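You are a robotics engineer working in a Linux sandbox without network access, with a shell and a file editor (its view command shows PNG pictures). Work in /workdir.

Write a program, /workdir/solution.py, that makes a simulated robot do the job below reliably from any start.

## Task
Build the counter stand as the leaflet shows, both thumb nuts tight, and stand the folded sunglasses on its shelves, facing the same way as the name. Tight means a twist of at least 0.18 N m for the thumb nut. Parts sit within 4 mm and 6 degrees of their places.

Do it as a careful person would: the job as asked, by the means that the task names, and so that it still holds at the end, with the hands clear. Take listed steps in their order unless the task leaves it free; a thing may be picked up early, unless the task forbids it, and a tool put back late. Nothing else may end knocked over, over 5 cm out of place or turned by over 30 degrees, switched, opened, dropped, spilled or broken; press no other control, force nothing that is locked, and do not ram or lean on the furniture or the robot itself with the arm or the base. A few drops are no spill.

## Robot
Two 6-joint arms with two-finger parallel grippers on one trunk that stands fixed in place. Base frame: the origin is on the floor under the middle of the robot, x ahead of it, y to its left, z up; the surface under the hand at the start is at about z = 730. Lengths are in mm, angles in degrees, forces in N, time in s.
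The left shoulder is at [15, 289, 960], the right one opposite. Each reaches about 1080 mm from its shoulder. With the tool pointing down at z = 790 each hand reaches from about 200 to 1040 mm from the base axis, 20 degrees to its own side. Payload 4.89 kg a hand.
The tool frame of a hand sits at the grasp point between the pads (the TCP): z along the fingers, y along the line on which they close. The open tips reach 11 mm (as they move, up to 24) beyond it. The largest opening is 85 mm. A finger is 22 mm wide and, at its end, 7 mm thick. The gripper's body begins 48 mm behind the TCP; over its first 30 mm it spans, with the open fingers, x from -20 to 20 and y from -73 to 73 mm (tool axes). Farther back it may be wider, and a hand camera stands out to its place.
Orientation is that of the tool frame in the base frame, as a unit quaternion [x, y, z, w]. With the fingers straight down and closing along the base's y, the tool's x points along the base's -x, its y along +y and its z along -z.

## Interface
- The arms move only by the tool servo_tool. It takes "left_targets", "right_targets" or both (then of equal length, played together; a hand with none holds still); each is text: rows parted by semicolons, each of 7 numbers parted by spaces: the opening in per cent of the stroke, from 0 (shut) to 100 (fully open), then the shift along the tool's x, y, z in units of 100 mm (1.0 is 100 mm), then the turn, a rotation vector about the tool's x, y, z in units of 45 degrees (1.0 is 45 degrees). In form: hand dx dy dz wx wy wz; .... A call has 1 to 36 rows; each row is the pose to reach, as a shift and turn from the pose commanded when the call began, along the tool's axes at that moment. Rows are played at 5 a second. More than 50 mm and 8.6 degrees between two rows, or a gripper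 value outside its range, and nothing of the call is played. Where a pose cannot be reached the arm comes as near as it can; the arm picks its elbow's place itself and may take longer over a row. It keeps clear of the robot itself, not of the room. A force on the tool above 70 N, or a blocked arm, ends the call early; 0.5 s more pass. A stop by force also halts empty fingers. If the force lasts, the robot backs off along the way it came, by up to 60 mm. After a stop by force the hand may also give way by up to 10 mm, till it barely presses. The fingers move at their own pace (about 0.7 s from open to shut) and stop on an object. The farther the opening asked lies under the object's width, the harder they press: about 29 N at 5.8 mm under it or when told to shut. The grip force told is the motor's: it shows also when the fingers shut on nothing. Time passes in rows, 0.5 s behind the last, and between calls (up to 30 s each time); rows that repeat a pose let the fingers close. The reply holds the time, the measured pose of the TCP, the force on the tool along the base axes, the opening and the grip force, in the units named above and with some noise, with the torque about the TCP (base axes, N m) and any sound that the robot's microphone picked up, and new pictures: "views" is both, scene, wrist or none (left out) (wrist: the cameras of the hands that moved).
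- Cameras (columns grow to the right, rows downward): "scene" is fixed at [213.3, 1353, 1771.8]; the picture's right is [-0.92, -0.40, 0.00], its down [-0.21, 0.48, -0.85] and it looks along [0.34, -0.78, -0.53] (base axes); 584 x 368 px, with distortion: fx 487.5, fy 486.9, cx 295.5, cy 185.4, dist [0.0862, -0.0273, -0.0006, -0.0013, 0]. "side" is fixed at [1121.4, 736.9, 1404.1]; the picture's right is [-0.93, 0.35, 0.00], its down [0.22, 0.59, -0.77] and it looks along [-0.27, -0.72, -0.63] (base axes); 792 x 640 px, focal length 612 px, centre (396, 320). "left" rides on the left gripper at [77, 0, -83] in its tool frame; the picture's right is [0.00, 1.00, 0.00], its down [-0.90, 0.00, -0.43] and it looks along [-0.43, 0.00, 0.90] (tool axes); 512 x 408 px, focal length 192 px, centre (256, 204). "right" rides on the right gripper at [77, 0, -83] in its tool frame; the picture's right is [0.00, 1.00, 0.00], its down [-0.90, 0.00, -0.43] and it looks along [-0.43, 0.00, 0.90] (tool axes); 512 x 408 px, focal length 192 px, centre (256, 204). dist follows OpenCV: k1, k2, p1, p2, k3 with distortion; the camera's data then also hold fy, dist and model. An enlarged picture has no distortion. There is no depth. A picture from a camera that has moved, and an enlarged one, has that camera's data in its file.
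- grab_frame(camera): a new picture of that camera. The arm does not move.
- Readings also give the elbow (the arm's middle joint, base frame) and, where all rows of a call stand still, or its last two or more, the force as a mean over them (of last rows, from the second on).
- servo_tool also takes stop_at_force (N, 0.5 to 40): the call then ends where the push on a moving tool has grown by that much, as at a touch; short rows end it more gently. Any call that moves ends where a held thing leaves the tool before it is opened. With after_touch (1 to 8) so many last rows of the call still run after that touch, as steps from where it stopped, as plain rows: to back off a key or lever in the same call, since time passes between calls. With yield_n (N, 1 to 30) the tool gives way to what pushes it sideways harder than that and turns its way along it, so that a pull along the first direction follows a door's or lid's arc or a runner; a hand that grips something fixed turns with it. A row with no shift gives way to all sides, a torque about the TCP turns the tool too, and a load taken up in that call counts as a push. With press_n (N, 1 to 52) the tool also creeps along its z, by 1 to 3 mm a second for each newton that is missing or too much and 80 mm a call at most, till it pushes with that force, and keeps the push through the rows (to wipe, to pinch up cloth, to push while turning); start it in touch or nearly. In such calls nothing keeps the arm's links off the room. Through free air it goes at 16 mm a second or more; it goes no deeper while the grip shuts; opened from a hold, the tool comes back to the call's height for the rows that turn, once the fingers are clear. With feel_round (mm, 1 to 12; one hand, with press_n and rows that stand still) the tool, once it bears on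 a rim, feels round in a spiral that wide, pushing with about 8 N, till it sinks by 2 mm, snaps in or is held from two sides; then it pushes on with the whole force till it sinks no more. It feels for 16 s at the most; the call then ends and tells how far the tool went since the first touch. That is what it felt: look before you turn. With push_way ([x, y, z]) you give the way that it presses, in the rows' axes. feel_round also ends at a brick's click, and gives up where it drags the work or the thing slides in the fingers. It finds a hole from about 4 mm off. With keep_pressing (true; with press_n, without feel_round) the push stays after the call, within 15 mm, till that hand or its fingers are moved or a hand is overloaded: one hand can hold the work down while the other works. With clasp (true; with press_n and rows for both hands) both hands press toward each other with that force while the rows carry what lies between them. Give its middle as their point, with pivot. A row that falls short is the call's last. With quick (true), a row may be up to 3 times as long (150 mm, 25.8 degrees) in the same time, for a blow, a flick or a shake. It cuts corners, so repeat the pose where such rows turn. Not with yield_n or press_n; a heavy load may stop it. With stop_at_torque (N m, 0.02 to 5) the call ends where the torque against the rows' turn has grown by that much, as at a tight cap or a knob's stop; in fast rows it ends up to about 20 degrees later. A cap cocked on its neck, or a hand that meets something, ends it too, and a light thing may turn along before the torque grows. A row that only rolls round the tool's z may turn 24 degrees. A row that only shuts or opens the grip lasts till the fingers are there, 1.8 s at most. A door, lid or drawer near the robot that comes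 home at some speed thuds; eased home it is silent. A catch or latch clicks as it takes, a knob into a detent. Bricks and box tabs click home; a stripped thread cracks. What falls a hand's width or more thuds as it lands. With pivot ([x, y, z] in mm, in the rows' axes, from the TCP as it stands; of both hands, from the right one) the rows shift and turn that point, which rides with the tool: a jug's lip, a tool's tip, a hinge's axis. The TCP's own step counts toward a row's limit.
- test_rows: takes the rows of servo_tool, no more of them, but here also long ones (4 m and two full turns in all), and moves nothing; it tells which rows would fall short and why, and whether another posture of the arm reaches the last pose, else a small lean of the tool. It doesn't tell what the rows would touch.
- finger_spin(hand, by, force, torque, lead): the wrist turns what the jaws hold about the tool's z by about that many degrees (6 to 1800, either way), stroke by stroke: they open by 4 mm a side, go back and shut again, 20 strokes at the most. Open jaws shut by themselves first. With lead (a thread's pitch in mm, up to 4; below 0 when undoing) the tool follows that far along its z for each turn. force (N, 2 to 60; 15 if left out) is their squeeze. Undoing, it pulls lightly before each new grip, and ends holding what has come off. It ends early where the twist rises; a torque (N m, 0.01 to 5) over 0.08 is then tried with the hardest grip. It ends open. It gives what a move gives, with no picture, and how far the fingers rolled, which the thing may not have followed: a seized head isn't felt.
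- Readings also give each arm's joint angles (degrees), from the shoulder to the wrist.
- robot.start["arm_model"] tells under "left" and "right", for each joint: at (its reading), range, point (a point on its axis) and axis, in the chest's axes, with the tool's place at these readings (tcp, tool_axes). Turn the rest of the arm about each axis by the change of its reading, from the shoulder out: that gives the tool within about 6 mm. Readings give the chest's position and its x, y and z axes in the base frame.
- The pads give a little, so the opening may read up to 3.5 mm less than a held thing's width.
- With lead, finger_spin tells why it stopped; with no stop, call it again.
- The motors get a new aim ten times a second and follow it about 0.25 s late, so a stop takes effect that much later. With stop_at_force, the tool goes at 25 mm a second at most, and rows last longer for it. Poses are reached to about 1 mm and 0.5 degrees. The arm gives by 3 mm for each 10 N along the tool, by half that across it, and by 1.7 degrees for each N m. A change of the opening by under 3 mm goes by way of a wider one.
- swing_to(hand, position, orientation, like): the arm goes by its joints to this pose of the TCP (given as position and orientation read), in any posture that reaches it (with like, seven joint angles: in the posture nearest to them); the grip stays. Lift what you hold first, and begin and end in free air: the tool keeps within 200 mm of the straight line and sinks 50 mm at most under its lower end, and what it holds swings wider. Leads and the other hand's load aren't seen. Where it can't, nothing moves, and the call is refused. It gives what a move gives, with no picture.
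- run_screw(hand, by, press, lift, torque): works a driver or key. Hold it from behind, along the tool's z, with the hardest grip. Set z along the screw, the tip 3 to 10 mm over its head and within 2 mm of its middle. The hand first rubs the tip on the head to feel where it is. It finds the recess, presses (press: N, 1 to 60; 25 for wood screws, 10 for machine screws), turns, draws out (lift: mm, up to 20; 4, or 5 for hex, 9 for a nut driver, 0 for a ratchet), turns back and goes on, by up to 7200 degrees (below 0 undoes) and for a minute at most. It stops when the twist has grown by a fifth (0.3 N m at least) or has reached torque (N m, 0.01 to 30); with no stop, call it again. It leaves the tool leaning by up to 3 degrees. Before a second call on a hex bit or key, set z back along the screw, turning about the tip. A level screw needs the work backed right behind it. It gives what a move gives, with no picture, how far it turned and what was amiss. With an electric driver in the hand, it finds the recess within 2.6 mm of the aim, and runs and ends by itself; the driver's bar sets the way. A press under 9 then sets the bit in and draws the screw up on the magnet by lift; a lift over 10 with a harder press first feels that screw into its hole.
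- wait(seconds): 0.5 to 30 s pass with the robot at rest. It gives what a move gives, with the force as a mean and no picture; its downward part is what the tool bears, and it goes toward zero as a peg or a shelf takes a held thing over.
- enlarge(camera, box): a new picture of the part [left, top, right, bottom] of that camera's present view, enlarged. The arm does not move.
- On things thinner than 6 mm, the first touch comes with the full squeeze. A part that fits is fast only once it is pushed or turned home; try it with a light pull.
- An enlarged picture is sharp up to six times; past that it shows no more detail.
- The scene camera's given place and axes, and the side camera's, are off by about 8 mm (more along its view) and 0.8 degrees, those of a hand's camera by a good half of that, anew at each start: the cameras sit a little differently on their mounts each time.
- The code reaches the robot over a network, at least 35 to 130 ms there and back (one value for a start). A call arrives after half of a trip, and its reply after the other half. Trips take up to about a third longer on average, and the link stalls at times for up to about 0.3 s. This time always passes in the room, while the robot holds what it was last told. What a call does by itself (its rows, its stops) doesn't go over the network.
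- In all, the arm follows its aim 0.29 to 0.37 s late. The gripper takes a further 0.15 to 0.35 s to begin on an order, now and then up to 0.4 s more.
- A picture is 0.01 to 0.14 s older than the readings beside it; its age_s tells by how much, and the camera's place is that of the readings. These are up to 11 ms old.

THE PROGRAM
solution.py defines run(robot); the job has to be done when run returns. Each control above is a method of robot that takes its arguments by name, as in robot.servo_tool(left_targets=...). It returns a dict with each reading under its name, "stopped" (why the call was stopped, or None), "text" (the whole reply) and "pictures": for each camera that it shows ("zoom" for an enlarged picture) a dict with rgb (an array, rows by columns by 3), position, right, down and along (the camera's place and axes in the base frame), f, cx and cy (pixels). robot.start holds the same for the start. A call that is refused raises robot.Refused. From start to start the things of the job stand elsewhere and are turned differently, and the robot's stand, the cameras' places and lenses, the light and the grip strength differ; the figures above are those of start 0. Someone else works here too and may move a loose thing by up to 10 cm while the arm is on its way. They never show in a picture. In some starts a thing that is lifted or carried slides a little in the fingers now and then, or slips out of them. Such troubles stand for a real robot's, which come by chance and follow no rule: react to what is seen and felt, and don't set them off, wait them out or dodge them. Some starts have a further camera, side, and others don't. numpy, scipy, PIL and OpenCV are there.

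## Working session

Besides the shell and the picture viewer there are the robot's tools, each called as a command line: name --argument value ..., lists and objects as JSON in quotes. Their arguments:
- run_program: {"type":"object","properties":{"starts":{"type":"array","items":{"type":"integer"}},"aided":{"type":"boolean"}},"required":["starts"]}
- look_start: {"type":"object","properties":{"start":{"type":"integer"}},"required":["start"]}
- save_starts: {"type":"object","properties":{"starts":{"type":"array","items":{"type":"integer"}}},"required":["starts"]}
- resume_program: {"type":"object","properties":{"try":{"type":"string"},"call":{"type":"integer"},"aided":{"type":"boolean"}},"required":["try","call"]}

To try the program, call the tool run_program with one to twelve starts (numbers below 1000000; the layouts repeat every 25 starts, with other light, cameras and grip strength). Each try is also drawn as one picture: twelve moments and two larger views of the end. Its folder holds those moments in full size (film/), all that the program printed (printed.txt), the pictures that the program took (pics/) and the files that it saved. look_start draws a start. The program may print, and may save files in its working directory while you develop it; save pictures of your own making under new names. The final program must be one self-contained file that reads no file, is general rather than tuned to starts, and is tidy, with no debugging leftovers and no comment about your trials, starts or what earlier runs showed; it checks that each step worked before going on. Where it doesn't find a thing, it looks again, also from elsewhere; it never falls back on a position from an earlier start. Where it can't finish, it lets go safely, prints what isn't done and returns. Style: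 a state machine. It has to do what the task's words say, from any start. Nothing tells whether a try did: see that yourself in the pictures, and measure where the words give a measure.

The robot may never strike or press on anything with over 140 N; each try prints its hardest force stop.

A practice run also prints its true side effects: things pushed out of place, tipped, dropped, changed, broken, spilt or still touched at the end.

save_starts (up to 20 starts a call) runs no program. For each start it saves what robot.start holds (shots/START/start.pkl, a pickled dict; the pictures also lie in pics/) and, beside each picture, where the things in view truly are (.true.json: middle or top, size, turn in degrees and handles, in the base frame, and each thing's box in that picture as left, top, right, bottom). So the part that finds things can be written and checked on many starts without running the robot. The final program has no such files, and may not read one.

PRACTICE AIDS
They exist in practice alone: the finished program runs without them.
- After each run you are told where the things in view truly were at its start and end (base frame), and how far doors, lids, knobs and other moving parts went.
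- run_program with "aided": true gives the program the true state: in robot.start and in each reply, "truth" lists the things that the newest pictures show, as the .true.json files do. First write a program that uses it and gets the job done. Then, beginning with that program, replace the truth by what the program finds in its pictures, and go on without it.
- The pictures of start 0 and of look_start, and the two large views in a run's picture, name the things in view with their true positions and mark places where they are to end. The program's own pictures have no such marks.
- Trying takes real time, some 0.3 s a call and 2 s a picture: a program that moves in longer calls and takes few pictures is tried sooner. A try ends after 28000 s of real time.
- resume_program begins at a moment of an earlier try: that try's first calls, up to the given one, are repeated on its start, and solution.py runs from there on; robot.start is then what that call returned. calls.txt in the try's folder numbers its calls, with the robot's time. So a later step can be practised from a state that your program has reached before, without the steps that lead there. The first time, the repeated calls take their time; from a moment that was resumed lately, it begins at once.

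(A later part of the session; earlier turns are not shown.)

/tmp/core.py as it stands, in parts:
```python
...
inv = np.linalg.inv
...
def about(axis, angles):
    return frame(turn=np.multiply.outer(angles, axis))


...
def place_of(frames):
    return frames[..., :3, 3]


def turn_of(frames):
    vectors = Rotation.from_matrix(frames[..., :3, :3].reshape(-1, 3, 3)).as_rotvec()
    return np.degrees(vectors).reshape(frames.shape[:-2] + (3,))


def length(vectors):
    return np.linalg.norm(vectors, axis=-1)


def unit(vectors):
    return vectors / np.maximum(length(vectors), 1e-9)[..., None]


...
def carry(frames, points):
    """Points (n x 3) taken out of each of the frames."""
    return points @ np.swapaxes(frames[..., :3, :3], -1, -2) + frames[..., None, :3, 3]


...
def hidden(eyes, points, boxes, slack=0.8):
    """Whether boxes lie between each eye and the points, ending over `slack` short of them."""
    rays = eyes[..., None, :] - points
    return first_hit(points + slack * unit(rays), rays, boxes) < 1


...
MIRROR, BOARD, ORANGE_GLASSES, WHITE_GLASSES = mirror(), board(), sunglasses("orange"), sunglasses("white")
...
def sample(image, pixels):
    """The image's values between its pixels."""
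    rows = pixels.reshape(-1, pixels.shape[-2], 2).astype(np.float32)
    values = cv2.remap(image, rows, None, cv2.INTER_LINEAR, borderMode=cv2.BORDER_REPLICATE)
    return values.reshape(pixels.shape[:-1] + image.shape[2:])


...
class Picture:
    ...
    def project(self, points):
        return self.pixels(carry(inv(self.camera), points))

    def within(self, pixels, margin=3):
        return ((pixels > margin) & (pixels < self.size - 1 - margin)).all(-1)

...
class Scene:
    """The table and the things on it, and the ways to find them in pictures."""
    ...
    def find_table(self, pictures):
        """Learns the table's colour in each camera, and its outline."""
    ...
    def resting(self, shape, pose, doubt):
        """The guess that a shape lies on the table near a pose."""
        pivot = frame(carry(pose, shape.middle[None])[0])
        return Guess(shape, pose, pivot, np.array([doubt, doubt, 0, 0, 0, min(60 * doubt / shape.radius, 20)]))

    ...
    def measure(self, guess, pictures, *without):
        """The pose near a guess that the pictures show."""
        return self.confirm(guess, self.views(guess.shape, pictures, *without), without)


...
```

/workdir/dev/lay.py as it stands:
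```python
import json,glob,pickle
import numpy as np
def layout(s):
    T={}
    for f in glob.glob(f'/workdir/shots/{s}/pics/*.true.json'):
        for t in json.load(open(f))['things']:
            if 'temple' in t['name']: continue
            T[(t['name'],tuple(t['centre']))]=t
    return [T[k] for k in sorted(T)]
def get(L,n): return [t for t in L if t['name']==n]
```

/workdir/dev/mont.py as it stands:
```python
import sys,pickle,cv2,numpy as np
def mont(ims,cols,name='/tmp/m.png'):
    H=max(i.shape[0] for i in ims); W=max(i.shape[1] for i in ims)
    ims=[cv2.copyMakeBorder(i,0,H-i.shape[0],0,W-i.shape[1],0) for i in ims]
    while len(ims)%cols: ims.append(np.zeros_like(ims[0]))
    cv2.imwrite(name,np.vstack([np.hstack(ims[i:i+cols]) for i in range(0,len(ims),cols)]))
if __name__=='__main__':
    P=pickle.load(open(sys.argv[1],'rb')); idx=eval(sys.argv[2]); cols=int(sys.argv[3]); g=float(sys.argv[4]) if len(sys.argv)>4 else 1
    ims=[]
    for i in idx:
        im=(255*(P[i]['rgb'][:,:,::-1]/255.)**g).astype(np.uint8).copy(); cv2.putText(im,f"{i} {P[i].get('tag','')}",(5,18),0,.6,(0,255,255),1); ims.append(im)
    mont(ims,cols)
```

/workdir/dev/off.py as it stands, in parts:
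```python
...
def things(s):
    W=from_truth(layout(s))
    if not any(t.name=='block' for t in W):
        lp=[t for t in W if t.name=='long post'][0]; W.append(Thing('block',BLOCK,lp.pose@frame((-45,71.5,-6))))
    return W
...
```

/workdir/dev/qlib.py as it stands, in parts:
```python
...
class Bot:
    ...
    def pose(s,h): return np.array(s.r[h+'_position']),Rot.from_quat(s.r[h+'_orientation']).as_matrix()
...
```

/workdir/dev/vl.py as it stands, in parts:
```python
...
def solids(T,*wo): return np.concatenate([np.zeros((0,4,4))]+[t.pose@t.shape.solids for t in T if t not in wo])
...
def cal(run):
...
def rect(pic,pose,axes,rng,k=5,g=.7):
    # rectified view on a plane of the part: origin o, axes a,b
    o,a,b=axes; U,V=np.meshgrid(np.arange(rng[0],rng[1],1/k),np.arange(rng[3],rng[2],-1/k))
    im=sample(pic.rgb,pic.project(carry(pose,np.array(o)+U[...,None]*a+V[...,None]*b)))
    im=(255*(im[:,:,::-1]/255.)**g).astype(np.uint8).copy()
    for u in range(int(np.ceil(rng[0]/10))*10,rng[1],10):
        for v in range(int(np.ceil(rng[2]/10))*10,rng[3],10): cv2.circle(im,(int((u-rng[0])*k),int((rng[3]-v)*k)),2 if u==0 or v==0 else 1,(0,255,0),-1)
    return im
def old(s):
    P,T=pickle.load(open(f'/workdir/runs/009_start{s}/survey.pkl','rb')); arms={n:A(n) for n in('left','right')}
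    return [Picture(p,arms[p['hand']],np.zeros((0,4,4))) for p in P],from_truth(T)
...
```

resume_program --try "010_start2" --call 145

```text
start 2: the program ran to its end; ended at 446 s after 86 calls; force stops 0; side effects: none; picture: runs/011_start2/film.png
truly, at the start (base frame, mm): concrete foot middle [830.0, -75.0, 748.0], turned 107.0 degrees; short maple post middle [677.0, 256.0, 787.0], turned -66.0 degrees; small shelf middle [757.0, -516.0, 740.0], turned -43.0 degrees; sample sunglasses middle [631.0, -69.0, 752.0], turned -88.0 degrees; long maple post middle [713.0, 173.0, 814.0], turned -66.0 degrees; small shelf middle [897.0, -380.0, 740.0], turned -89.0 degrees; sample sunglasses middle [669.0, -244.0, 751.0], turned -84.0 degrees; grooved upright middle [746.0, 286.0, 825.0], turned -66.0 degrees; grooved upright middle [782.0, 203.0, 825.0], turned 114.0 degrees; mirror panel middle [836.0, 276.0, 801.0], turned -66.0 degrees; name board middle [1067.0, -334.0, 746.0], turned -157.0 degrees; thumb nut middle [816.0, -345.0, 738.0], turned 69.0 degrees; thumb nut middle [729.0, -334.0, 738.0], turned 173.0 degrees; white sample sunglasses right temple middle [684.0, -247.0, 756.0], turned to 87.6 degrees (shut 88.0, open 0.0); white sample sunglasses left temple middle [678.0, -239.0, 756.0], turned to 88.0 degrees (shut 88.0, open 0.0); drilled block middle [761.0, 243.0, 743.0], turned -66.0 degrees
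truly, at the end (base frame, mm): concrete foot middle [830.0, -75.0, 748.0], turned 107.0 degrees; short maple post middle [860.0, -158.0, 789.0], turned -163.0 degrees; small shelf middle [895.0, -141.0, 799.0], turned 105.0 degrees; sample sunglasses middle [631.0, -69.0, 752.0], turned -88.0 degrees; long maple post middle [811.0, 11.0, 816.0], turned 107.0 degrees; small shelf middle [884.0, 31.0, 755.0], turned 107.0 degrees; sample sunglasses middle [669.0, -244.0, 751.0], turned -84.0 degrees; grooved upright middle [746.0, 286.0, 825.0], turned -66.0 degrees; grooved upright middle [782.0, 203.0, 825.0], turned 114.0 degrees; mirror panel middle [836.0, 276.0, 801.0], turned -66.0 degrees; name board middle [1067.0, -334.0, 746.0], turned -157.0 degrees; thumb nut middle [816.0, -345.0, 738.0], turned 69.0 degrees; thumb nut middle [729.0, -334.0, 738.0], turned 173.0 degrees; white sample sunglasses right temple middle [684.0, -247.0, 756.0], turned to 87.6 degrees (shut 88.0, open 0.0); white sample sunglasses left temple middle [678.0, -239.0, 756.0], turned to 88.0 degrees (shut 88.0, open 0.0); orange sample sunglasses right temple middle [645.0, -72.0, 757.0], turned to 87.6 degrees (shut 88.0, open 0.0)
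truly, parts that move: white sample sunglasses right temple turns from 88 (shut) to 0 (open) degrees: 87.6 at the start, 87.6 to 87.6 on the way, 87.6 at the end; white sample sunglasses left temple turns from 88 (shut) to 0 (open) degrees: 88 at the start, 88 to 88 on the way, 88 at the end; orange sample sunglasses left temple turns from 88 (shut) to 0 (open) degrees: 88 at the start, 88 to 88 on the way, 88 at the end; orange sample sunglasses right temple turns from 88 (shut) to 0 (open) degrees: 87.6 at the start, 87.6 to 87.6 on the way, 87.6 at the end
. ] tz -0.010 / -0.010 dz -7.4 turn 10
  turned w 19.9 F [ 0.  -0.3 -0.7] tz 0.020 / 0.020 dz -6.8 turn -140
  shut   w 19.7 F [ 0.7  0.6 -1.4] tz 0.020 / 0.019 dz -7.0 turn 10
  turned w 19.7 F [ 0.3  0.  -0.8] tz 0.040 / 0.040 dz -7.8 turn -140
  shut   w 19.9 F [-0.1  0.9 -0.1] tz 0.000 / -0.002 dz -7.1 turn 10
  turned w 19.9 F [-0.6 -0.8  0.4] tz -0.010 / -0.009 dz -8.4 turn -140
  shut   w 19.9 F [ 0.2 -0.3  0.2] tz 0.020 / 0.021 dz -8.1 turn 10
  turned w 19.9 F [-0.5 -0.4 -0.8] tz 0.010 / 0.010 dz -8.7 turn -140
  shut   w 19.7 F [-1.3  0.5  2.4] tz 0.030 / 0.028 dz -8.0 turn 10
  turned w 19.7 F [ 0.5 -0.2  0.2] tz 0.010 / 0.010 dz -7.9 turn -140
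  shut   w 20.1 F [-1.   0.4  0.7] tz 0.010 / 0.008 dz -9.7 turn 10
  turned w 20.1 F [-0.5  0.5  0.4] tz 0.020 / 0.019 dz -9.5 turn -140
  shut   w 20.1 F [-0.2  0.   0.8] tz -0.030 / -0.030 dz -9.8 turn 10
  turned w 20.1 F [1.1 0.1 0. ] tz -0.030 / -0.030 dz -10.2 turn -140
  shut   w 20.1 F [ 0.3  0.2 -0.5] tz 0.010 / 0.010 dz -9.3 turn 10
  turned w 20.1 F [ 0.1 -0.6 -0.8] tz 0.000 / 0.001 dz -10.4 turn -140
  shut   w 19.8 F [ 0.  -0.5 -0.7] tz 0.000 / 0.001 dz -9.8 turn 10
  turned w 19.8 F [0.7 0.5 0.6] tz 0.010 / 0.010 dz -10.7 turn -140
  shut   w 19.9 F [ 0.2 -1.2 -0.2] tz 0.010 / 0.013 dz -10.0 turn 10
  shut   w 5.7 F [2.4 1.7 1.8] tz -0.020 / -0.023 dz -10.8 turn 10
  tight  w 5.8 F [-3.7  2.3 -1.1] tz 0.080 / 0.076 dz -10.8 turn -80
None
  wait   w 5.8 F [-2.4  2.5 -1.2] tz 0.080 / 0.075 dz -10.7 turn -80
['t: 404.0', 'left_mean force: [0.29, 0.16, 0.12]', 'right_mean force: [-2.94, 1.9, -0.85]']
  shut   w 5.6 F [3.2 2.4 0.4] tz 0.030 / 0.029 dz -10.9 turn 10
  tight  w 6.0 F [-2.9  1.5  0.2] tz 0.100 / 0.098 dz -10.8 turn -80
None
  wait   w 6.0 F [-2.9  1.2  0.6] tz 0.070 / 0.068 dz -10.8 turn -80
['t: 416.9', 'left_mean force: [-0.03, -0.12, 0.1]', 'right_mean force: [-2.82, 1.56, 0.36]']
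  shut   w 5.5 F [2.6 3.  0.3] tz 0.000 / -0.004 dz -10.7 turn 10
  tight  w 6.1 F [-2.7  2.   0.3] tz 0.050 / 0.046 dz -10.1 turn -79
None
  wait   w 6.1 F [-2.5  1.4  0. ] tz 0.080 / 0.078 dz -10.1 turn -79
['t: 429.8', 'left_mean force: [0.02, -0.07, -0.16]', 'right_mean force: [-2.27, 1.66, 0.15]']
  shut   w 5.6 F [ 3.   2.2 -0.3] tz 0.020 / 0.014 dz -10.0 turn 10
  tight  w 5.9 F [-3.4  1.1  0.1] tz 0.040 / 0.038 dz -10.3 turn -80
None
  wait   w 5.9 F [-3.2  2.2  0.3] tz 0.030 / 0.026 dz -10.3 turn -80
['t: 443.0', 'left_mean force: [0.02, 0.16, 0.13]', 'right_mean force: [-2.62, 2.08, -0.06]']
```

```bash
cd /workdir; head -12 runs/011_start2/printed.txt | cut -c1-200; sed -n 1,38p runs/010_start2/printed.txt | cut -c1-200; ls runs/011_start2; head -3 runs/011_start2/calls.txt
```

```text
lean 1.7042049740274472
..........................###########################################
  turned w 19.9 F [ 0.   0.2 -0.4] tz -0.030 / -0.030 dz -4.0 turn -140
  shut   w 19.9 F [-0.8  1.  -0.4] tz 0.020 / 0.018 dz -4.6 turn 10
  turned w 19.9 F [-0.5  0.5  0.1] tz 0.000 / -0.000 dz -6.1 turn -140
  shut   w 20.1 F [ 0.  -0.3  0.5] tz 0.000 / 0.000 dz -5.4 turn 10
  turned w 20.1 F [0.2 1.6 0. ] tz 0.000 / -0.000 dz -5.6 turn -140
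  shut   w 20.1 F [-0.3 -0.3  0.2] tz 0.030 / 0.030 dz -5.1 turn 10
  turned w 20.1 F [ 0.2 -0.9 -0.1] tz 0.020 / 0.021 dz -6.2 turn -140
  shut   w 19.9 F [-0.3  0.6 -0.3] tz 0.020 / 0.019 dz -5.6 turn 10
  turned w 19.9 F [-0.4  0.  -0.6] tz -0.020 / -0.020 dz -6.1 turn -140
  shut   w 19.9 F [-0.2  0.4  0.1] tz 0.010 / 0.009 dz -6.1 turn 10
t=58 short post right seat cost 0.1  spot (0, 0, 56) w 18 lean 15
    shut: w 18.0 F [ 0.4 -0.3 -0.5] grip 30.7 off [0.7 0.2 0.1]
    lifted: w 18.0 F [ 0.3  0.6 -0.3]
    hover: w 18.0
    hover truth-belief [-0.1  0.7  0.1] yaw -0 tilt 1
      stop: stopped in row 1 (right hand): the force on the tool changed by as much as was asked; the commanded pose now lies on the row's line, as far along as t
    lowered to 25.5 F [-1.   0.3 -0.4] lat [-0.4  0.4]
      stop: stopped in row 2 (right hand): it sank and bears again, or is held from two sides; the commanded pose is now the measured one
    felt to 0.1 lat [-1.   0.5] [-1.03, -0.15, 2.97]
    SEATED truth-belief [-0.4  0.6  0. ] yaw 89 tilt 0
t=96 long post left seat cost 0.0  spot (0, 0, 111) w 18 lean 0
    shut: w 18.0 F [ 0.7 -0.6  0.7] grip 30.8 off [ 0.3  0.1 -1. ]
    lifted: w 18.0 F [-0.2  0.5 -0.1]
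    hover: w 18.0
    hover truth-belief [-0.   0.5 -0.7] yaw 0 tilt 0
      stop: stopped in row 2 (left hand): the force on the tool changed by as much as was asked; the commanded pose now lies on the row's line, as far along as th
    lowered to 0.2 F [-0.1  0.   0.4] lat [3.2 0.8]
    SEATED truth-belief [ 0.1 -0.   0. ] yaw -0 tilt 0
t=136 shelf right seat cost 0.1  spot (0, 0, 14) w 24 lean 0
    shut: w 24.0 F [-0.6 -0.4  0.3] grip 30.3 off [-0.6 -1.2  0.8]
    lifted: w 24.0 F [ 0.1 -0.4  0. ]
    hover: w 24.0
    hover truth-belief [-0.5 -0.1 -0.4] yaw 0 tilt 0
      stop: stopped in row 2 (right hand): the force on the tool changed by as much as was asked; the commanded pose now lies on the row's line, as far along as t
    lowered to 0.6 F [-0.4 -0.4  0.5] lat [0.8 0.1]
    SEATED truth-belief [-1.1 -1.2 -1. ] yaw -0 tilt 3
t=177 shelf right seat cost 1.0  spot (0, -21, 8) w 66 lean 15
    shut: w 66.1 F [ 0.2 -0.5 -0.1] grip 30.8 off [-0.1  1.  -0. ]
    lifted: w 66.1 F [-0.1 -0.1 -0.9]
    hover: w 66.1
    hover truth-belief [-2.  -0.2 -0.3] yaw 0 tilt 0
      stop: stopped in row 2 (right hand): the force on the tool changed by as much as was asked; the commanded pose now lies on the row's line, as far along as t
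    lowered to 0.0 F [-0.2  0.6  2.6] lat [-0.5 -0.6]
    SEATED truth-belief [-1.2 -3.7 -1. ] yaw -0 tilt 3
solution.py:905: RuntimeWarning: invalid value encountered in arccos
  print('t=%.0f'%c.t,st.name,arm.name,p.action,'cost %.1f'%p.cost,'askew'*p.grip.askew,'spot',p.grip.spot,'w',p.grip.width,'lean %.0f'%np.degrees(np.arccos(-(th.pose@p.grip.tool)[2,2])))
t=219 nut right seat cost 0.4  spot (0, 0, 10.5) w 27.3 lean nan
    shut: w 26.0 F [0.2 0.7 0.3] grip 31.1 off [ 0.5 -0.   1. ]
calls.txt
film
film.png
printed.txt
solution.py
1 2.1 s servo_tool
2 2.2 s enlarge
3 4.1 s servo_tool
```

View /workdir/runs/011_start2/film.png

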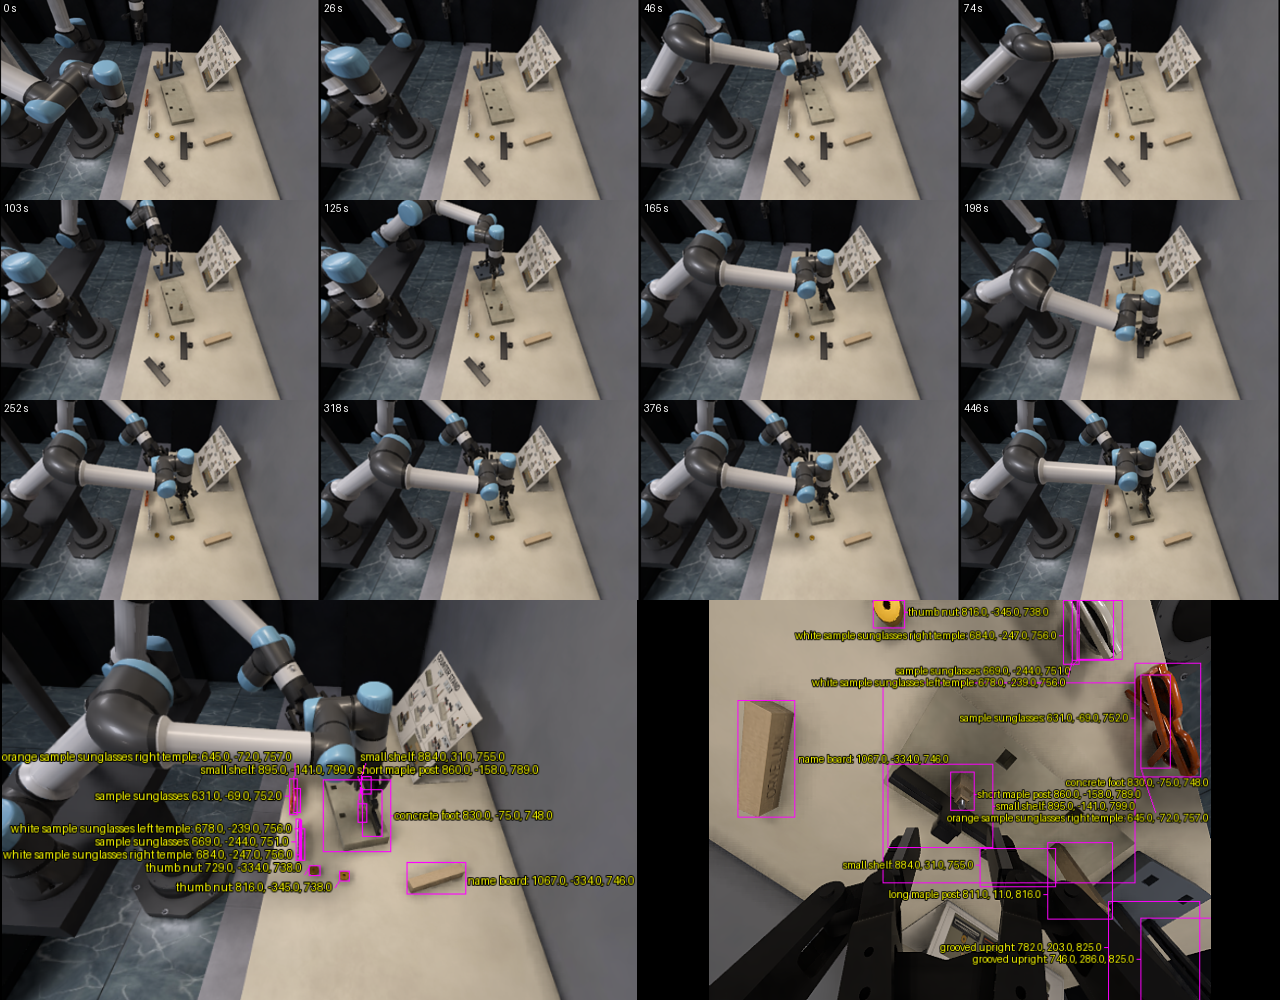

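```bash
cd /workdir; paste <(sed -n 1,146p runs/010_start2/calls.txt | cut -c1-30) <(sed -n 1,146p runs/011_start2/calls.txt| cut -c1-30) | awk '{d=$6-$2; if (d-p>0.15 || p-d>0.15) print $0, d; p=d}'
```

```text
15 19.9 s enlarge	15 19.5 s enlarge -0.4
23 37.2 s servo_tool	23 36.9 s servo_tool -0.3
50 89.6 s servo_tool	50 89.5 s servo_tool -0.1
51 93.3 s servo_tool	51 95.2 s servo_tool 1.9
66 121.4 s servo_tool	66 123.0 s servo_tool 1.6
72 130.7 s servo_tool	72 132.1 s servo_tool 1.4
76 134.7 s servo_tool	76 136.6 s servo_tool 1.9
82 146.8 s enlarge	82 148.5 s enlarge 1.7
98 174.1 s servo_tool	98 175.3 s servo_tool 1.2
105 186.4 s enlarge	105 187.4 s enlarge 1
111 196.4 s servo_tool	111 197.0 s servo_tool 0.6
116 209.8 s servo_tool	116 210.1 s servo_tool 0.3
122 215.6 s servo_tool	122 215.3 s servo_tool -0.3
123 217.0 s servo_tool	123 217.1 s servo_tool 0.1
134 237.2 s servo_tool	134 237.1 s servo_tool -0.1
141 250.0 s servo_tool	141 250.2 s servo_tool 0.2
144 251.6 s servo_tool	144 252.0 s servo_tool 0.4
145 257.0 s servo_tool	145 270.3 s servo_tool 13.3
146 325.7 s finger_spin	146 273.3 s servo_tool -52.4
```

```bash
cd /workdir; grep -n -B3 -A3 "left the tool\|MOVED" runs/010_start*/printed.txt | cut -c14-210 | head -90; python - <<'E'
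import sys; sys.path.insert(0,'dev')
from off import *
for s in range(25):
    W=things(s); b=[t for t in W if t.name=='block'][0]
    print(s,' '.join('%s(%.0f,%.0f|%.0f)'%(t.name[:3],*(inv(b.pose)@t.pose)[:2,3],turn_of(inv(b.pose)@t.pose)[2]) for t in sorted(W,key=lambda t:(t.name,(inv(b.pose)@t.pose)[0,3])) if t.name in('short post','long post','upright','mirror')), 'block',b.pose[:2,3],'%.0f'%turn_of(b.pose)[2],'foot',[(t.pose[:2,3],round(turn_of(t.pose)[2])) for t in W if t.name=='foot'])
E
```

```text
t0/printed.txt-15-t=130 shelf right seat cost 0.1  spot (0, 0, 14) w 24 lean 0
t0/printed.txt-16-    shut: w 24.1 F [-0.2  0.4 -0.8] grip 29.1 off [-0.6 -0.4  1.9]
t0/printed.txt-17-    lifted: w 24.1 F [-0.2  0.4 -0.8]
t0/printed.txt:18:      stop: stopped in row 8 (right hand): the held thing left the tool; the commanded pose is now the measured one
t0/printed.txt-19-Traceback (most recent call last):
t0/printed.txt-20-  File "solution.py", line 873, in run
t0/printed.txt-21-    try: job(c)

t0/printed.txt-25-    ~~~~~~~~^^^^^^^^^^^
t0/printed.txt-26-  File "solution.py", line 810, in travel
t0/printed.txt-27-    raise Trouble(f"the {arm.name} arm did not arrive: {stopped}")
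t0/printed.txt:28:<run_path>.Trouble: the right arm did not arrive: stopped in row 8 (right hand): the held thing left the tool; the commanded pose is now the measured one
t0/printed.txt-29-

t2/printed.txt-107-    lowered to -0.9 F [ 0.   1.  -0.1] lat [0.3 0.4]
t2/printed.txt-108-    SEATED truth-belief [-0.6 -1.8 -1. ] yaw -1 tilt 2
t2/printed.txt-109-t=752 white glasses right seat cost 1.3  spot (54, 6.5, 32) w 19 lean 45
t2/printed.txt:110:    MOVED 19.313207915827967 {'name': 'sample sunglasses', 'centre': [662.0, -262.0, 751.0], 'size': [143.0, 6.0, 43.0], 'yaw': -62.0, 'tilt': 0, 'foot_top_z': [730.0, 773.0]}
t2/printed.txt-111-t=760 white glasses right seat cost 1.3  spot (54, 6.5, 32) w 19 lean 45
t2/printed.txt-112-    shut: w 16.8 F [ 1.1 -1.2  0.2] grip 2.2 off [ 0.7 -0.3 -1.4]
t2/printed.txt-113-    lifted: w 16.8 F [ 0.4 -0.1 -0.2]

t3/printed.txt-33-      stop: stopped in row 2 (right hand): the force on the tool changed by as much as was asked; the commanded pose now lies on the row's line, as far along as t
t3/printed.txt-34-    down at -4.8920553171617485
t3/printed.txt-35-t=223 shelf right seat cost 0.3  spot (0, 0, 14) w 24 lean 0
t3/printed.txt:36:    MOVED 395.1216574030966 {'name': 'small shelf', 'centre': [823.0, -19.0, 817.0], 'size': [158.0, 66.0, 20.0], 'yaw': -90.0, 'tilt': 3, 'foot_top_z': [805.0, 829.0]}
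t3/printed.txt-37-Traceback (most recent call last):
t3/printed.txt-38-  File "solution.py", line 873, in run
t3/printed.txt-39-    try: job(c)

t6/printed.txt-57-t=353 nut right seat cost 0.4  spot (0, 0, 10.5) w 27.3 lean nan
t6/printed.txt-58-    shut: w 26.0 F [ 0.2 -0.9  0.3] grip 25.9 off [ 1.3 -0.7  1.7]
t6/printed.txt-59-    lifted: w 26.0 F [ 0.1  0.1 -0.4]
t6/printed.txt:60:      stop: stopped in row 8 (right hand): the held thing left the tool; the commanded pose is now the measured one
t6/printed.txt-61-Traceback (most recent call last):
t6/printed.txt-62-  File "solution.py", line 873, in run
t6/printed.txt-63-    try: job(c)

t6/printed.txt-67-    ~~~~~~~~^^^^^^^^^^^
t6/printed.txt-68-  File "solution.py", line 810, in travel
t6/printed.txt-69-    raise Trouble(f"the {arm.name} arm did not arrive: {stopped}")
t6/printed.txt:70:<run_path>.Trouble: the right arm did not arrive: stopped in row 8 (right hand): the held thing left the tool; the commanded pose is now the measured one
t6/printed.txt-71-
import 2.1
0 lon(45,-71|0) mir(-0,82|0) sho(-45,-72|0) upr(-45,3|0) upr(44,4|-180) block [808. 196.] -86 foot [(array([ 832., -104.]), 71)]
1 lon(45,-71|0) mir(1,82|0) sho(-45,-71|0) upr(-44,4|0) upr(45,3|180) block [874.6  338.82] -79 foot [(array([877., -65.]), 96)]
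2 lon(44,-72|-0) mir(0,82|-0) sho(-46,-71|-0) upr(-45,4|-0) upr(45,3|180) block [761. 243.] -66 foot [(array([830., -75.]), 107)]
3 lon(45,-72|0) mir(0,82|0) sho(-45,-70|0) upr(-45,4|0) upr(45,4|-180) block [845.15 238.6 ] -95 foot [(array([ 852., -107.]), -90)]
4 lon(45,-72|0) mir(0,83|0) sho(-45,-71|0) upr(-45,4|0) upr(45,4|180) block [831.07 196.61] -98 foot [(array([ 882., -177.]), -2)]
5 lon(45,-72|-0) mir(-2,81|-0) sho(-45,-72|-0) upr(-46,3|-0) upr(44,4|180) block [828.89 185.47] -88 foot [(array([ 851., -104.]), -91)]
6 lon(46,-72|-0) mir(-0,81|-0) sho(-44,-72|-0) upr(-45,3|-0) upr(45,3|180) block [747. 228.] -93 foot [(array([ 882., -125.]), -100)]
7 lon(45,-72|-0) mir(1,82|-0) sho(-44,-71|-0) upr(-44,4|-0) upr(45,4|-180) block [886.49 317.96] -76 foot [(array([839.,  -2.]), -94)]
8 lon(45,-71|0) mir(-1,82|0) sho(-45,-71|0) upr(-46,3|0) upr(44,4|-180) block [805.15 227.6 ] -95 foot [(array([848., -50.]), -90)]
9 lon(45,-72|-0) mir(0,82|-0) sho(-45,-71|-0) upr(-45,4|-0) upr(45,4|180) block [847.42 239.97] -75 foot [(array([852., -65.]), 91)]
10 lon(46,-72|0) mir(0,81|0) sho(-45,-73|0) upr(-44,3|0) upr(45,3|-180) block [839. 298.] -72 foot [(array([811., -24.]), -81)]
11 lon(45,-72|0) mir(-1,82|0) sho(-45,-72|0) upr(-46,3|0) upr(44,4|-180) block [744.71 316.96] -105 foot [(array([812., -32.]), -83)]
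12 lon(45,-72|-0) mir(0,82|-0) sho(-45,-72|-0) upr(-45,3|-0) upr(45,4|180) block [784. 342.] -70 foot [(array([846.,  35.]), -89)]
13 lon(45,-72|0) mir(1,82|0) sho(-44,-72|0) upr(-45,4|0) upr(45,3|-180) block [850.23 248.36] -67 foot [(array([852., -59.]), -91)]
14 lon(45,-72|0) mir(1,82|0) sho(-46,-71|0) upr(-45,4|0) upr(45,4|180) block [843.22 270.94] -73 foot [(array([836., -34.]), 80)]
15 lon(45,-72|-0) mir(1,82|-0) sho(-44,-71|-0) upr(-44,4|-0) upr(45,3|180) block [766. 240.] -93 foot [(array([ 893., -100.]), -78)]
16 lon(45,-72|0) mir(-1,82|0) sho(-45,-72|0) upr(-45,4|0) upr(45,4|180) block [811.53 354.13] -107 foot [(array([822.,  32.]), -101)]
17 lon(45,-71|0) mir(-0,82|0) sho(-44,-72|0) upr(-45,2|0) upr(45,3|-180) block [842.54  90.79] -64 foot [(array([ 938., -152.]), 177)]
18 lon(45,-71|0) mir(1,82|0) sho(-45,-71|0) upr(-44,4|0) upr(46,3|180) block [880.07 249.61] -98 foot [(array([ 865., -101.]), -94)]
19 lon(45,-71|0) mir(1,82|0) sho(-45,-71|0) upr(-44,4|0) upr(46,3|-180) block [765.62 352.03] -114 foot [(array([825.,  22.]), -92)]
20 lon(44,-73|0) mir(0,82|0) sho(-47,-72|0) upr(-46,3|0) upr(44,2|180) block [769. 336.] -63 foot [(array([842., -26.]), -92)]
21 lon(45,-72|0) mir(1,83|0) sho(-45,-71|0) upr(-44,5|0) upr(46,4|180) block [862.58 253.88] -78 foot [(array([859., -79.]), -92)]
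22 lon(45,-72|0) mir(-0,82|0) sho(-45,-71|0) upr(-46,4|0) upr(45,3|180) block [887.05 227.44] -128 foot [(array([ 827., -128.]), 89)]
23 lon(45,-72|0) mir(-1,81|0) sho(-45,-72|0) upr(-45,2|0) upr(45,4|180) block [841.05 134.68] -87 foot [(array([ 833., -170.]), -95)]
24 lon(45,-71|0) mir(1,83|0) sho(-45,-71|0) upr(-45,4|0) upr(46,4|180) block [862.77 291.53] -101 foot [(array([811., -22.]), -82)]
```

```bash
cd /workdir; cat dev/fake.py dev/t3.py dev/v5.py dev/v8.py | cut -c1-260
```

```text
"""kinematic stand-in robot, to catch errors before a real run"""
import sys; sys.path[:0]=['/workdir','/workdir/dev']
import os,pickle,numpy as np,importlib
from lay import layout
import solution as S
class Fake:
    class Refused(Exception): pass
    def __init__(s,n):
        s.start=pickle.load(open(f'/workdir/shots/{n}/start.pkl','rb')); s.r={k:v for k,v in s.start.items() if k not in('pictures','arm_model')}; s.L=layout(n); s.n=0
        s.T={h:S.Arm(h,s.start).tool for h in('left','right')}
    def servo_tool(s,left_targets=None,right_targets=None,**k):
        h='left' if left_targets else 'right'; R=np.array([[float(x) for x in r.split()] for r in (left_targets or right_targets).split(';')]); assert len(R)<=36
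        F=np.concatenate([[np.eye(4)],S.frame(R[:,1:4]*100,R[:,4:]*45)]); d,a=S.apart(F[:-1],F[1:]); assert d.max()<=50 and a.max()<=8.6,(d.max(),a.max())
        s.T[h]=s.T[h]@F[-1]; s.r['t']+=.2*len(R)+.7; s.n+=1
        s.r[h+'_position']=s.T[h][:3,3]; s.r[h+'_orientation']=S.Rotation.from_matrix(s.T[h][:3,:3]).as_quat(); s.r[h+'_gripper_width']=R[-1,0]*.85
        s.r[h+'_joint angles']=np.insert(S.Arm(h,s.start).solve(s.T[h])[0],2,0)
        return dict(s.r)
    def finger_spin(s,**k): return dict(s.r,text='tight')
    def enlarge(s,camera,box):
        C=s.T[camera]@S.CAMERA_MOUNT
        return dict(text='',stopped=None,truth=s.L if s.n<30 else [],pictures={'zoom':dict(rgb=np.zeros((408,512,3),np.uint8),position=C[:3,3],right=C[:3,0],down=C[:3,1],along=C[:3,2],f=300,cx=256,cy=204)})
os.chdir('/tmp'); f=Fake(int(sys.argv[1])); S.run(f); print('calls',f.n)
from off import *
class FR:
    def __init__(s,st): s.start=st
def mkcell(s):
    c=Cell(FR(start(s))); c.things=things(s)
    pts=np.concatenate([carry(t.pose,t.shape.corners) for t in c.things])[:,:2].astype(np.float32)
    c.table_outline=cv2.convexHull(pts)
    c.things.append(Thing('easel',EASEL,frame((1020,265,730),(0,0,-92))))
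    return c
if __name__=='__main__':
  for s in eval(sys.argv[1]):
    c=mkcell(s); left=list(c.things); out=[]; t0=time.time()
    for st in STEPS:
        ps=[(Planner(c,th,st).from_table(),th) for th in left if th.name==st.name]
        p,th=min(ps,key=lambda x:x[0].cost if x[0] else 999)
        left.remove(th)
        out.append('%s%s%s%.1f'%(p.arm.name[0].upper(),{'seat':'','put down':'-put','hand over':'-hand'}[p.action],'*'*p.grip.askew,p.cost) if p else '[%s NONE]'%st.name)
        th.pose=c.foot.pose@st.seat
    print(s,' '.join(out),'%.1fs'%(time.time()-t0),flush=True)
from vl import *
IN={'long post':frame((45,-71.5,6)),'short post':frame((-45,-71.5,6)),'upright':frame((-45,3.5,6)),'upright2':frame((45,3.5,6),180*Z),'mirror':frame((0,80,6))}
for run in (sys.argv[1:] or ['010_start0','010_start2','010_start3','010_start6']):
    if run.isdigit(): P,T=old(int(run)); Pc=[]
    else: C,arms=load(run); P=C[0]['P']; T=C[0]['T']; Pc=C[1]['P']
    S=Scene(); t0=time.time(); S.find_table(P); print(run)
    for name in ['easel','foot','block','orange glasses','nut','nut','board','shelf','shelf','white glasses']:
        f=S.find(SHAPE[name],P); th=Thing(name,SHAPE[name],f.pose); S.things.append(th); e=err(T,name,f.pose)
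        ok=e=='?' or name=='easel' or max(abs(float(x)) for x in e.split('|')[0].split())<2.5 and (name=='nut' or abs((float(e.split('|')[1])+90*(name in('board','block')))%(180 if name in('board','block') else 720)-90*(name in('board','block')))<2 or abs(floa
        print('  ',name[:5],'%.2f'%f.agreement if ok else 'BAD '+e+' '+fs(f),end='')
        if name=='foot':
            g=Guess(FOOT,f.pose,f.pose,np.array([10,10,1,.05,.05,3.])); th.pose=g.polish(Pc+P,S.solids(th),np.zeros(6),(12,12,8,8,5,3,2,1.5,1,1),list({p.arm for p in P})).pose; print(' ->',err(T,name,th.pose),end='')
        if name=='block':
            S.things+=[t for t in T if t.name in('upright','mirror','short post','long post')]
            if run=='010_start0': print([(t.name,place_of(inv(f.pose)@t.pose).round(1),turn_of(inv(f.pose)@t.pose).round()) for t in S.things[3:]])
    print('  %.0fs'%(time.time()-t0))
from vl import *
ims=[]
SUP={2:[0],3:[1],4:[2],5:[3],8:[6,7],9:[6,7],10:[2],11:[3]}
for run in sys.argv[1:]:
    C,arms=cal(run); S=Scene(); S.find_table(C[0]['P']); foot=[t for t in C[0]['T'] if t.name=='foot'][0].pose; seated={}
    for ci,c in enumerate(C):
        if c['kind'] not in('hover','seated'): continue
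        S.things=c['T']; th=c['T'][c['thing']]; st=STEPS[c['step']]
        for k,(i,pose) in seated.items(): c['T'][i].pose=pose
        t0=time.time(); tr=from_truth(c['truth']); items=[]
        if c['kind']=='hover':
            tool=th.pose@c['grip']; g=Guess(th.shape,th.pose,tool@along(Z,8),np.array([4,.5,3,.7,4,.7])); f=S.measure(g,c['P'],th)
            d=inv(g.pivot)@f.pose@inv(th.pose)@g.pivot; f1=S.measure(g,c['P'][:1],th); d1=inv(g.pivot)@f1.pose@inv(th.pose)@g.pivot
            print('%2d %-10s held'%(ci,th.name[:10]),place_of(d).round(1),turn_of(d).round(1),fs(f),f.doubt[[0,2,4]],'| own',place_of(d1)[::2].round(1),turn_of(d1)[1].round(1),'a%.2f'%f1.agreement,f1.doubt[[0,2,4]].round(1)); th.pose=f.pose; items.append((th.s
            for k in SUP.get(c['step'],[]):
                su=c['T'][seated[k][0]]; nom=foot@STEPS[k].seat; g=Guess(su.shape,su.pose,su.pose@along(Z,14),np.array([.5,.5,.5,1.5,1.5,1.5]) if su.shape is not SHELF else np.array([2,2,1,2,2,2.])); f=S.measure(g,c['P'],su)
                top=su.shape.corners[:,2].max()*Z; d=inv(nom)@f.pose; print('      support',su.name,'top',(carry(d,top[None])[0]-top).round(1),fs(f),f.doubt[3:]); items.append((su.shape,f.pose,(0,0,255)))
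            if th.shape is NUT:
                p0=f.pose@along(Z,20); g=Guess(STUD,p0,p0,np.array([1.2,1.2,.3,0,0,0])); nom=foot@st.seat
                for pics in (c['P'][:1],c['P'][1:],c['P']):
                    f=S.measure(g,pics); print('      stud',place_of(inv(nom)@f.pose),'from shelf',place_of(inv(nom)@p0),fs(f),f.doubt[:2])
                items=[items[0],(STUD,f.pose,(0,0,255))]
                ims+=[draw(p,items,1.2,boxes=S.solids(th)) for p in c['P']]
            if 0: ims+=[draw(p,items,.74,boxes=S.solids(*[t for t in S.things if t.shape is th.shape])) for p in c['P']]
        else:
            nom=foot@st.seat; th.pose=min(nom@th.shape.turns,key=lambda T:apart(T,nom)[1]); tall=th.shape in(SHORT_POST,LONG_POST,UPRIGHT)
            g=Guess(th.shape,th.pose,th.pose@along(Z,14),np.array([.5,.5,2,1.5,1.5,1.5]) if tall else np.array([2,2,3,2,2,2.])); f=S.measure(g,c['P'],th); d=inv(nom)@f.pose
            top=th.shape.corners[:,2].max()*Z
            print('%2d %-10s SEAT'%(ci,th.name[:10]),place_of(d).round(1),turn_of(d).round(1),'top',(carry(d,top[None])[0]-top).round(1),fs(f),'%.1fs'%(time.time()-t0)); seated[c['step']]=(c['thing'],f.pose)
mont(ims[:6],3)
```

```bash
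cd /workdir; df -h /workdir | tail -1; grep -h -A1 "mirror\|glasses\|board" runs/010_start2/printed.txt | cut -c1-120; cp -r src /tmp/src_backup1; cat > dev/b1.py <<'E'
from vl import *
# lettering statistics on the survey pictures
G=np.array([(x,-14,z) for x in np.arange(-50,50,.7) for z in np.arange(9,24,1.)])
for run in ['010_start0','010_start2','010_start3','010_start6']+list(map(str,range(12))):
    if run.isdigit(): P,T=old(int(run))
    else: C,arms=cal(run); P=C[0]['P']; T=C[0]['T']
    S=Scene(); S.find_table(P); b=[t for t in T if t.name=='board']
    if not b: continue
    b=b[0]; S.things=T; out=[]
    for p in P:
        pose=S.measure(S.resting(BOARD,b.pose,5),[p],b).pose
        for k,Tn in enumerate(about(Z,[0,180])):
            q=pose@Tn; pts=carry(q,G); eye=place_of(p.camera); f=unit(eye-pts.mean(0))@-q[:3,1]; u=p.project(pts); seen=p.within(u)&~hidden(eye,pts,S.solids(b))
            if f>.15 and seen.mean()>.4:
                l=sample(p.tone,u[seen][None])[0,:,1]; out.append('%s f%.2f r%.2f sd%.3f'%('FB'[k],f,p.focal/length(eye-pts.mean(0)),l.std()))
    print(run,' | '.join(out))
E
cd dev; python b1.py
```

```text
/dev/vda        252G  1.8G   80G   3% /
t=576 mirror left seat cost 0.1  spot (0, 0, 116) w 4 lean 15
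    shut: w 4.0 F [-0.5 -0.9  0.4] grip 27.5 off [ 0.5 -1.1  0. ]
--
t=618 board right seat cost 0.5  spot (0, 0, 19) w 28 lean 30
    shut: w 27.9 F [-0.4 -0.3  0.1] grip 30.8 off [ 1.2 -0.5  0.1]
--
t=711 orange glasses right seat cost 0.7  spot (-36, 6.5, 32) w 19 lean 0
    shut: w 19.7 F [-0.2  0.6 -0.9] grip 11.8 off [-0.5  0.4 -1.8]
--
t=752 white glasses right seat cost 1.3  spot (54, 6.5, 32) w 19 lean 45
    MOVED 19.313207915827967 {'name': 'sample sunglasses', 'centre': [662.0, -262.0, 751.0], 'size': [143.0, 6.0, 43.0],
t=760 white glasses right seat cost 1.3  spot (54, 6.5, 32) w 19 lean 45
    shut: w 16.8 F [ 1.1 -1.2  0.2] grip 2.2 off [ 0.7 -0.3 -1.4]
import 1.7
010_start0 F f0.45 r0.62 sd0.057 | F f0.65 r0.59 sd0.070
010_start2 F f0.42 r0.64 sd0.063
010_start3 F f0.29 r0.63 sd0.052 | B f0.16 r0.66 sd0.037 | B f0.55 r0.56 sd0.069
010_start6 B f0.27 r0.59 sd0.458 | B f0.31 r0.60 sd0.059
0 F f0.48 r0.53 sd0.051 | F f0.67 r0.53 sd0.063 | F f0.74 r0.45 sd0.069
1 F f0.19 r0.52 sd0.043 | F f0.49 r0.56 sd0.068 | F f0.71 r0.50 sd0.077
2 F f0.38 r0.56 sd0.056 | F f0.69 r0.48 sd0.081
3 F f0.29 r0.54 sd0.043 | B f0.49 r0.51 sd0.067
4 B f0.62 r0.55 sd0.049 | B f0.37 r0.54 sd0.034
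5 F f0.54 r0.59 sd0.057 | F f0.34 r0.55 sd0.050
6 F f0.17 r0.58 sd0.039 | B f0.22 r0.55 sd0.050
7 B f0.35 r0.50 sd0.056 | B f0.53 r0.57 sd0.056 | B f0.63 r0.54 sd0.069
8 F f0.28 r0.50 sd0.056 | B f0.47 r0.57 sd0.066
9 F f0.46 r0.48 sd0.063 | F f0.56 r0.57 sd0.072 | F f0.51 r0.48 sd0.067 | F f0.58 r0.56 sd0.063
10 F f0.48 r0.58 sd0.052 | F f0.60 r0.57 sd0.065
11 F f0.26 r0.57 sd0.052 | B f0.15 r0.61 sd0.035 | B f0.56 r0.53 sd0.069
```

```bash
cd /workdir/dev; cat > b2.py <<'E'
from vl import *
ims=[]
for run in ['010_start0','010_start2','010_start3','010_start6']+list(map(str,range(12))):
    if run.isdigit(): P,T=old(int(run))
    else: C,arms=cal(run); P=C[0]['P']+[p for c in C if c['thing'] is not None and c['T'][c['thing']].name=='board' and c['kind']=='pick' for p in c['P']]; T=C[0]['T']
    S=Scene(); S.find_table(P[:8]); b=[t for t in T if t.name=='board']
    if not b: continue
    b=b[0]; S.things=T; best={}
    for p in P:
        pose=S.measure(S.resting(BOARD,b.pose,5),[p],b).pose
        for k,Tn in enumerate(about(Z,[0,180])):
            q=pose@Tn; pts=carry(q,np.array([(x,-14,16.) for x in(-60,0,60)])); eye=place_of(p.camera); f=unit(eye-pts.mean(0))@-q[:3,1]
            if f>.2 and p.within(p.project(pts)).all() and f>best.get(k,(0,))[0]: best[k]=(f,p,q)
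    for k,(f,p,q) in best.items():
        im=rect(p,q,((0,-14,0),X,Z),(-85,85,-3,36),2.2,1); cv2.putText(im,'%s %s'%(run,'FB'[k]),(2,10),0,.4,(0,255,255),1); ims.append(im)
mont(ims,3)
E
python b2.py; cat mont.py
```

```text
import 1.3
import sys,pickle,cv2,numpy as np
def mont(ims,cols,name='/tmp/m.png'):
    H=max(i.shape[0] for i in ims); W=max(i.shape[1] for i in ims)
    ims=[cv2.copyMakeBorder(i,0,H-i.shape[0],0,W-i.shape[1],0) for i in ims]
    while len(ims)%cols: ims.append(np.zeros_like(ims[0]))
    cv2.imwrite(name,np.vstack([np.hstack(ims[i:i+cols]) for i in range(0,len(ims),cols)]))
if __name__=='__main__':
    P=pickle.load(open(sys.argv[1],'rb')); idx=eval(sys.argv[2]); cols=int(sys.argv[3]); g=float(sys.argv[4]) if len(sys.argv)>4 else 1
    ims=[]
    for i in idx:
        im=(255*(P[i]['rgb'][:,:,::-1]/255.)**g).astype(np.uint8).copy(); cv2.putText(im,f"{i} {P[i].get('tag','')}",(5,18),0,.6,(0,255,255),1); ims.append(im)
    mont(ims,cols)
```

View /tmp/m.png

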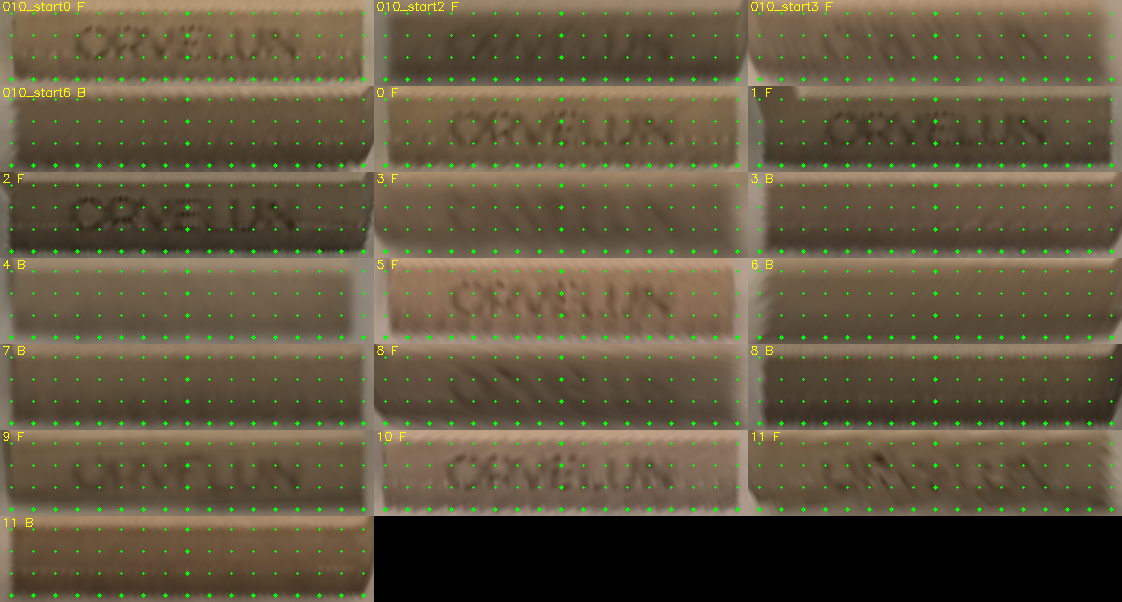

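```bash
cd /workdir/dev; cat > b1.py <<'E'
from vl import *
G=np.array([[(x,-14,z) for x in np.arange(-52,52,1.)] for z in np.arange(10,23,1.)])
for run in ['010_start0','010_start2','010_start3','010_start6']+list(map(str,range(12))):
    if run.isdigit(): P,T=old(int(run))
    else: C,arms=cal(run); P=C[0]['P']; T=C[0]['T']
    S=Scene(); S.find_table(P); b=[t for t in T if t.name=='board']
    if not b: continue
    b=b[0]; S.things=T; out=[]
    for p in P:
        pose=S.measure(S.resting(BOARD,b.pose,5),[p],b).pose
        for k,Tn in enumerate(about(Z,[0,180])):
            q=pose@Tn; pts=carry(q,G); eye=place_of(p.camera); f=unit(eye-pts.mean((0,1)))@-q[:3,1]; u=p.project(pts); seen=p.within(u).all(0)&~hidden(eye,pts[6],S.solids(b))
            if f>.15 and seen.mean()>.4:
                l=sample(p.tone,u)[:,seen,1].mean(0); d=l[4:]-l[:-4]; out.append('%s f%.2f %.3f'%('FB'[k],f,np.median(np.abs(d))))
    print(run,' | '.join(out))
E
python b1.py
```

```text
import 1.5
010_start0 F f0.45 0.036 | F f0.65 0.043
010_start2 F f0.42 0.033
010_start3 F f0.29 0.022 | B f0.16 0.008 | B f0.55 0.007
010_start6 B f0.27 0.013 | B f0.31 0.006
0 F f0.48 0.041 | F f0.67 0.043 | F f0.74 0.050
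1 F f0.19 0.012 | F f0.49 0.047 | F f0.71 0.052
2 F f0.38 0.028 | F f0.69 0.054
3 F f0.29 0.015 | B f0.49 0.007
4 B f0.62 0.006 | B f0.37 0.005
5 F f0.54 0.045 | F f0.34 0.030
6 F f0.17 0.017 | B f0.22 0.002
7 B f0.35 0.011 | B f0.53 0.008 | B f0.63 0.010
8 F f0.28 0.013 | B f0.47 0.006
9 F f0.46 0.031 | F f0.56 0.040 | F f0.51 0.037 | F f0.58 0.043
10 F f0.48 0.045 | F f0.60 0.047
11 F f0.26 0.025 | B f0.15 0.011 | B f0.56 0.005
```

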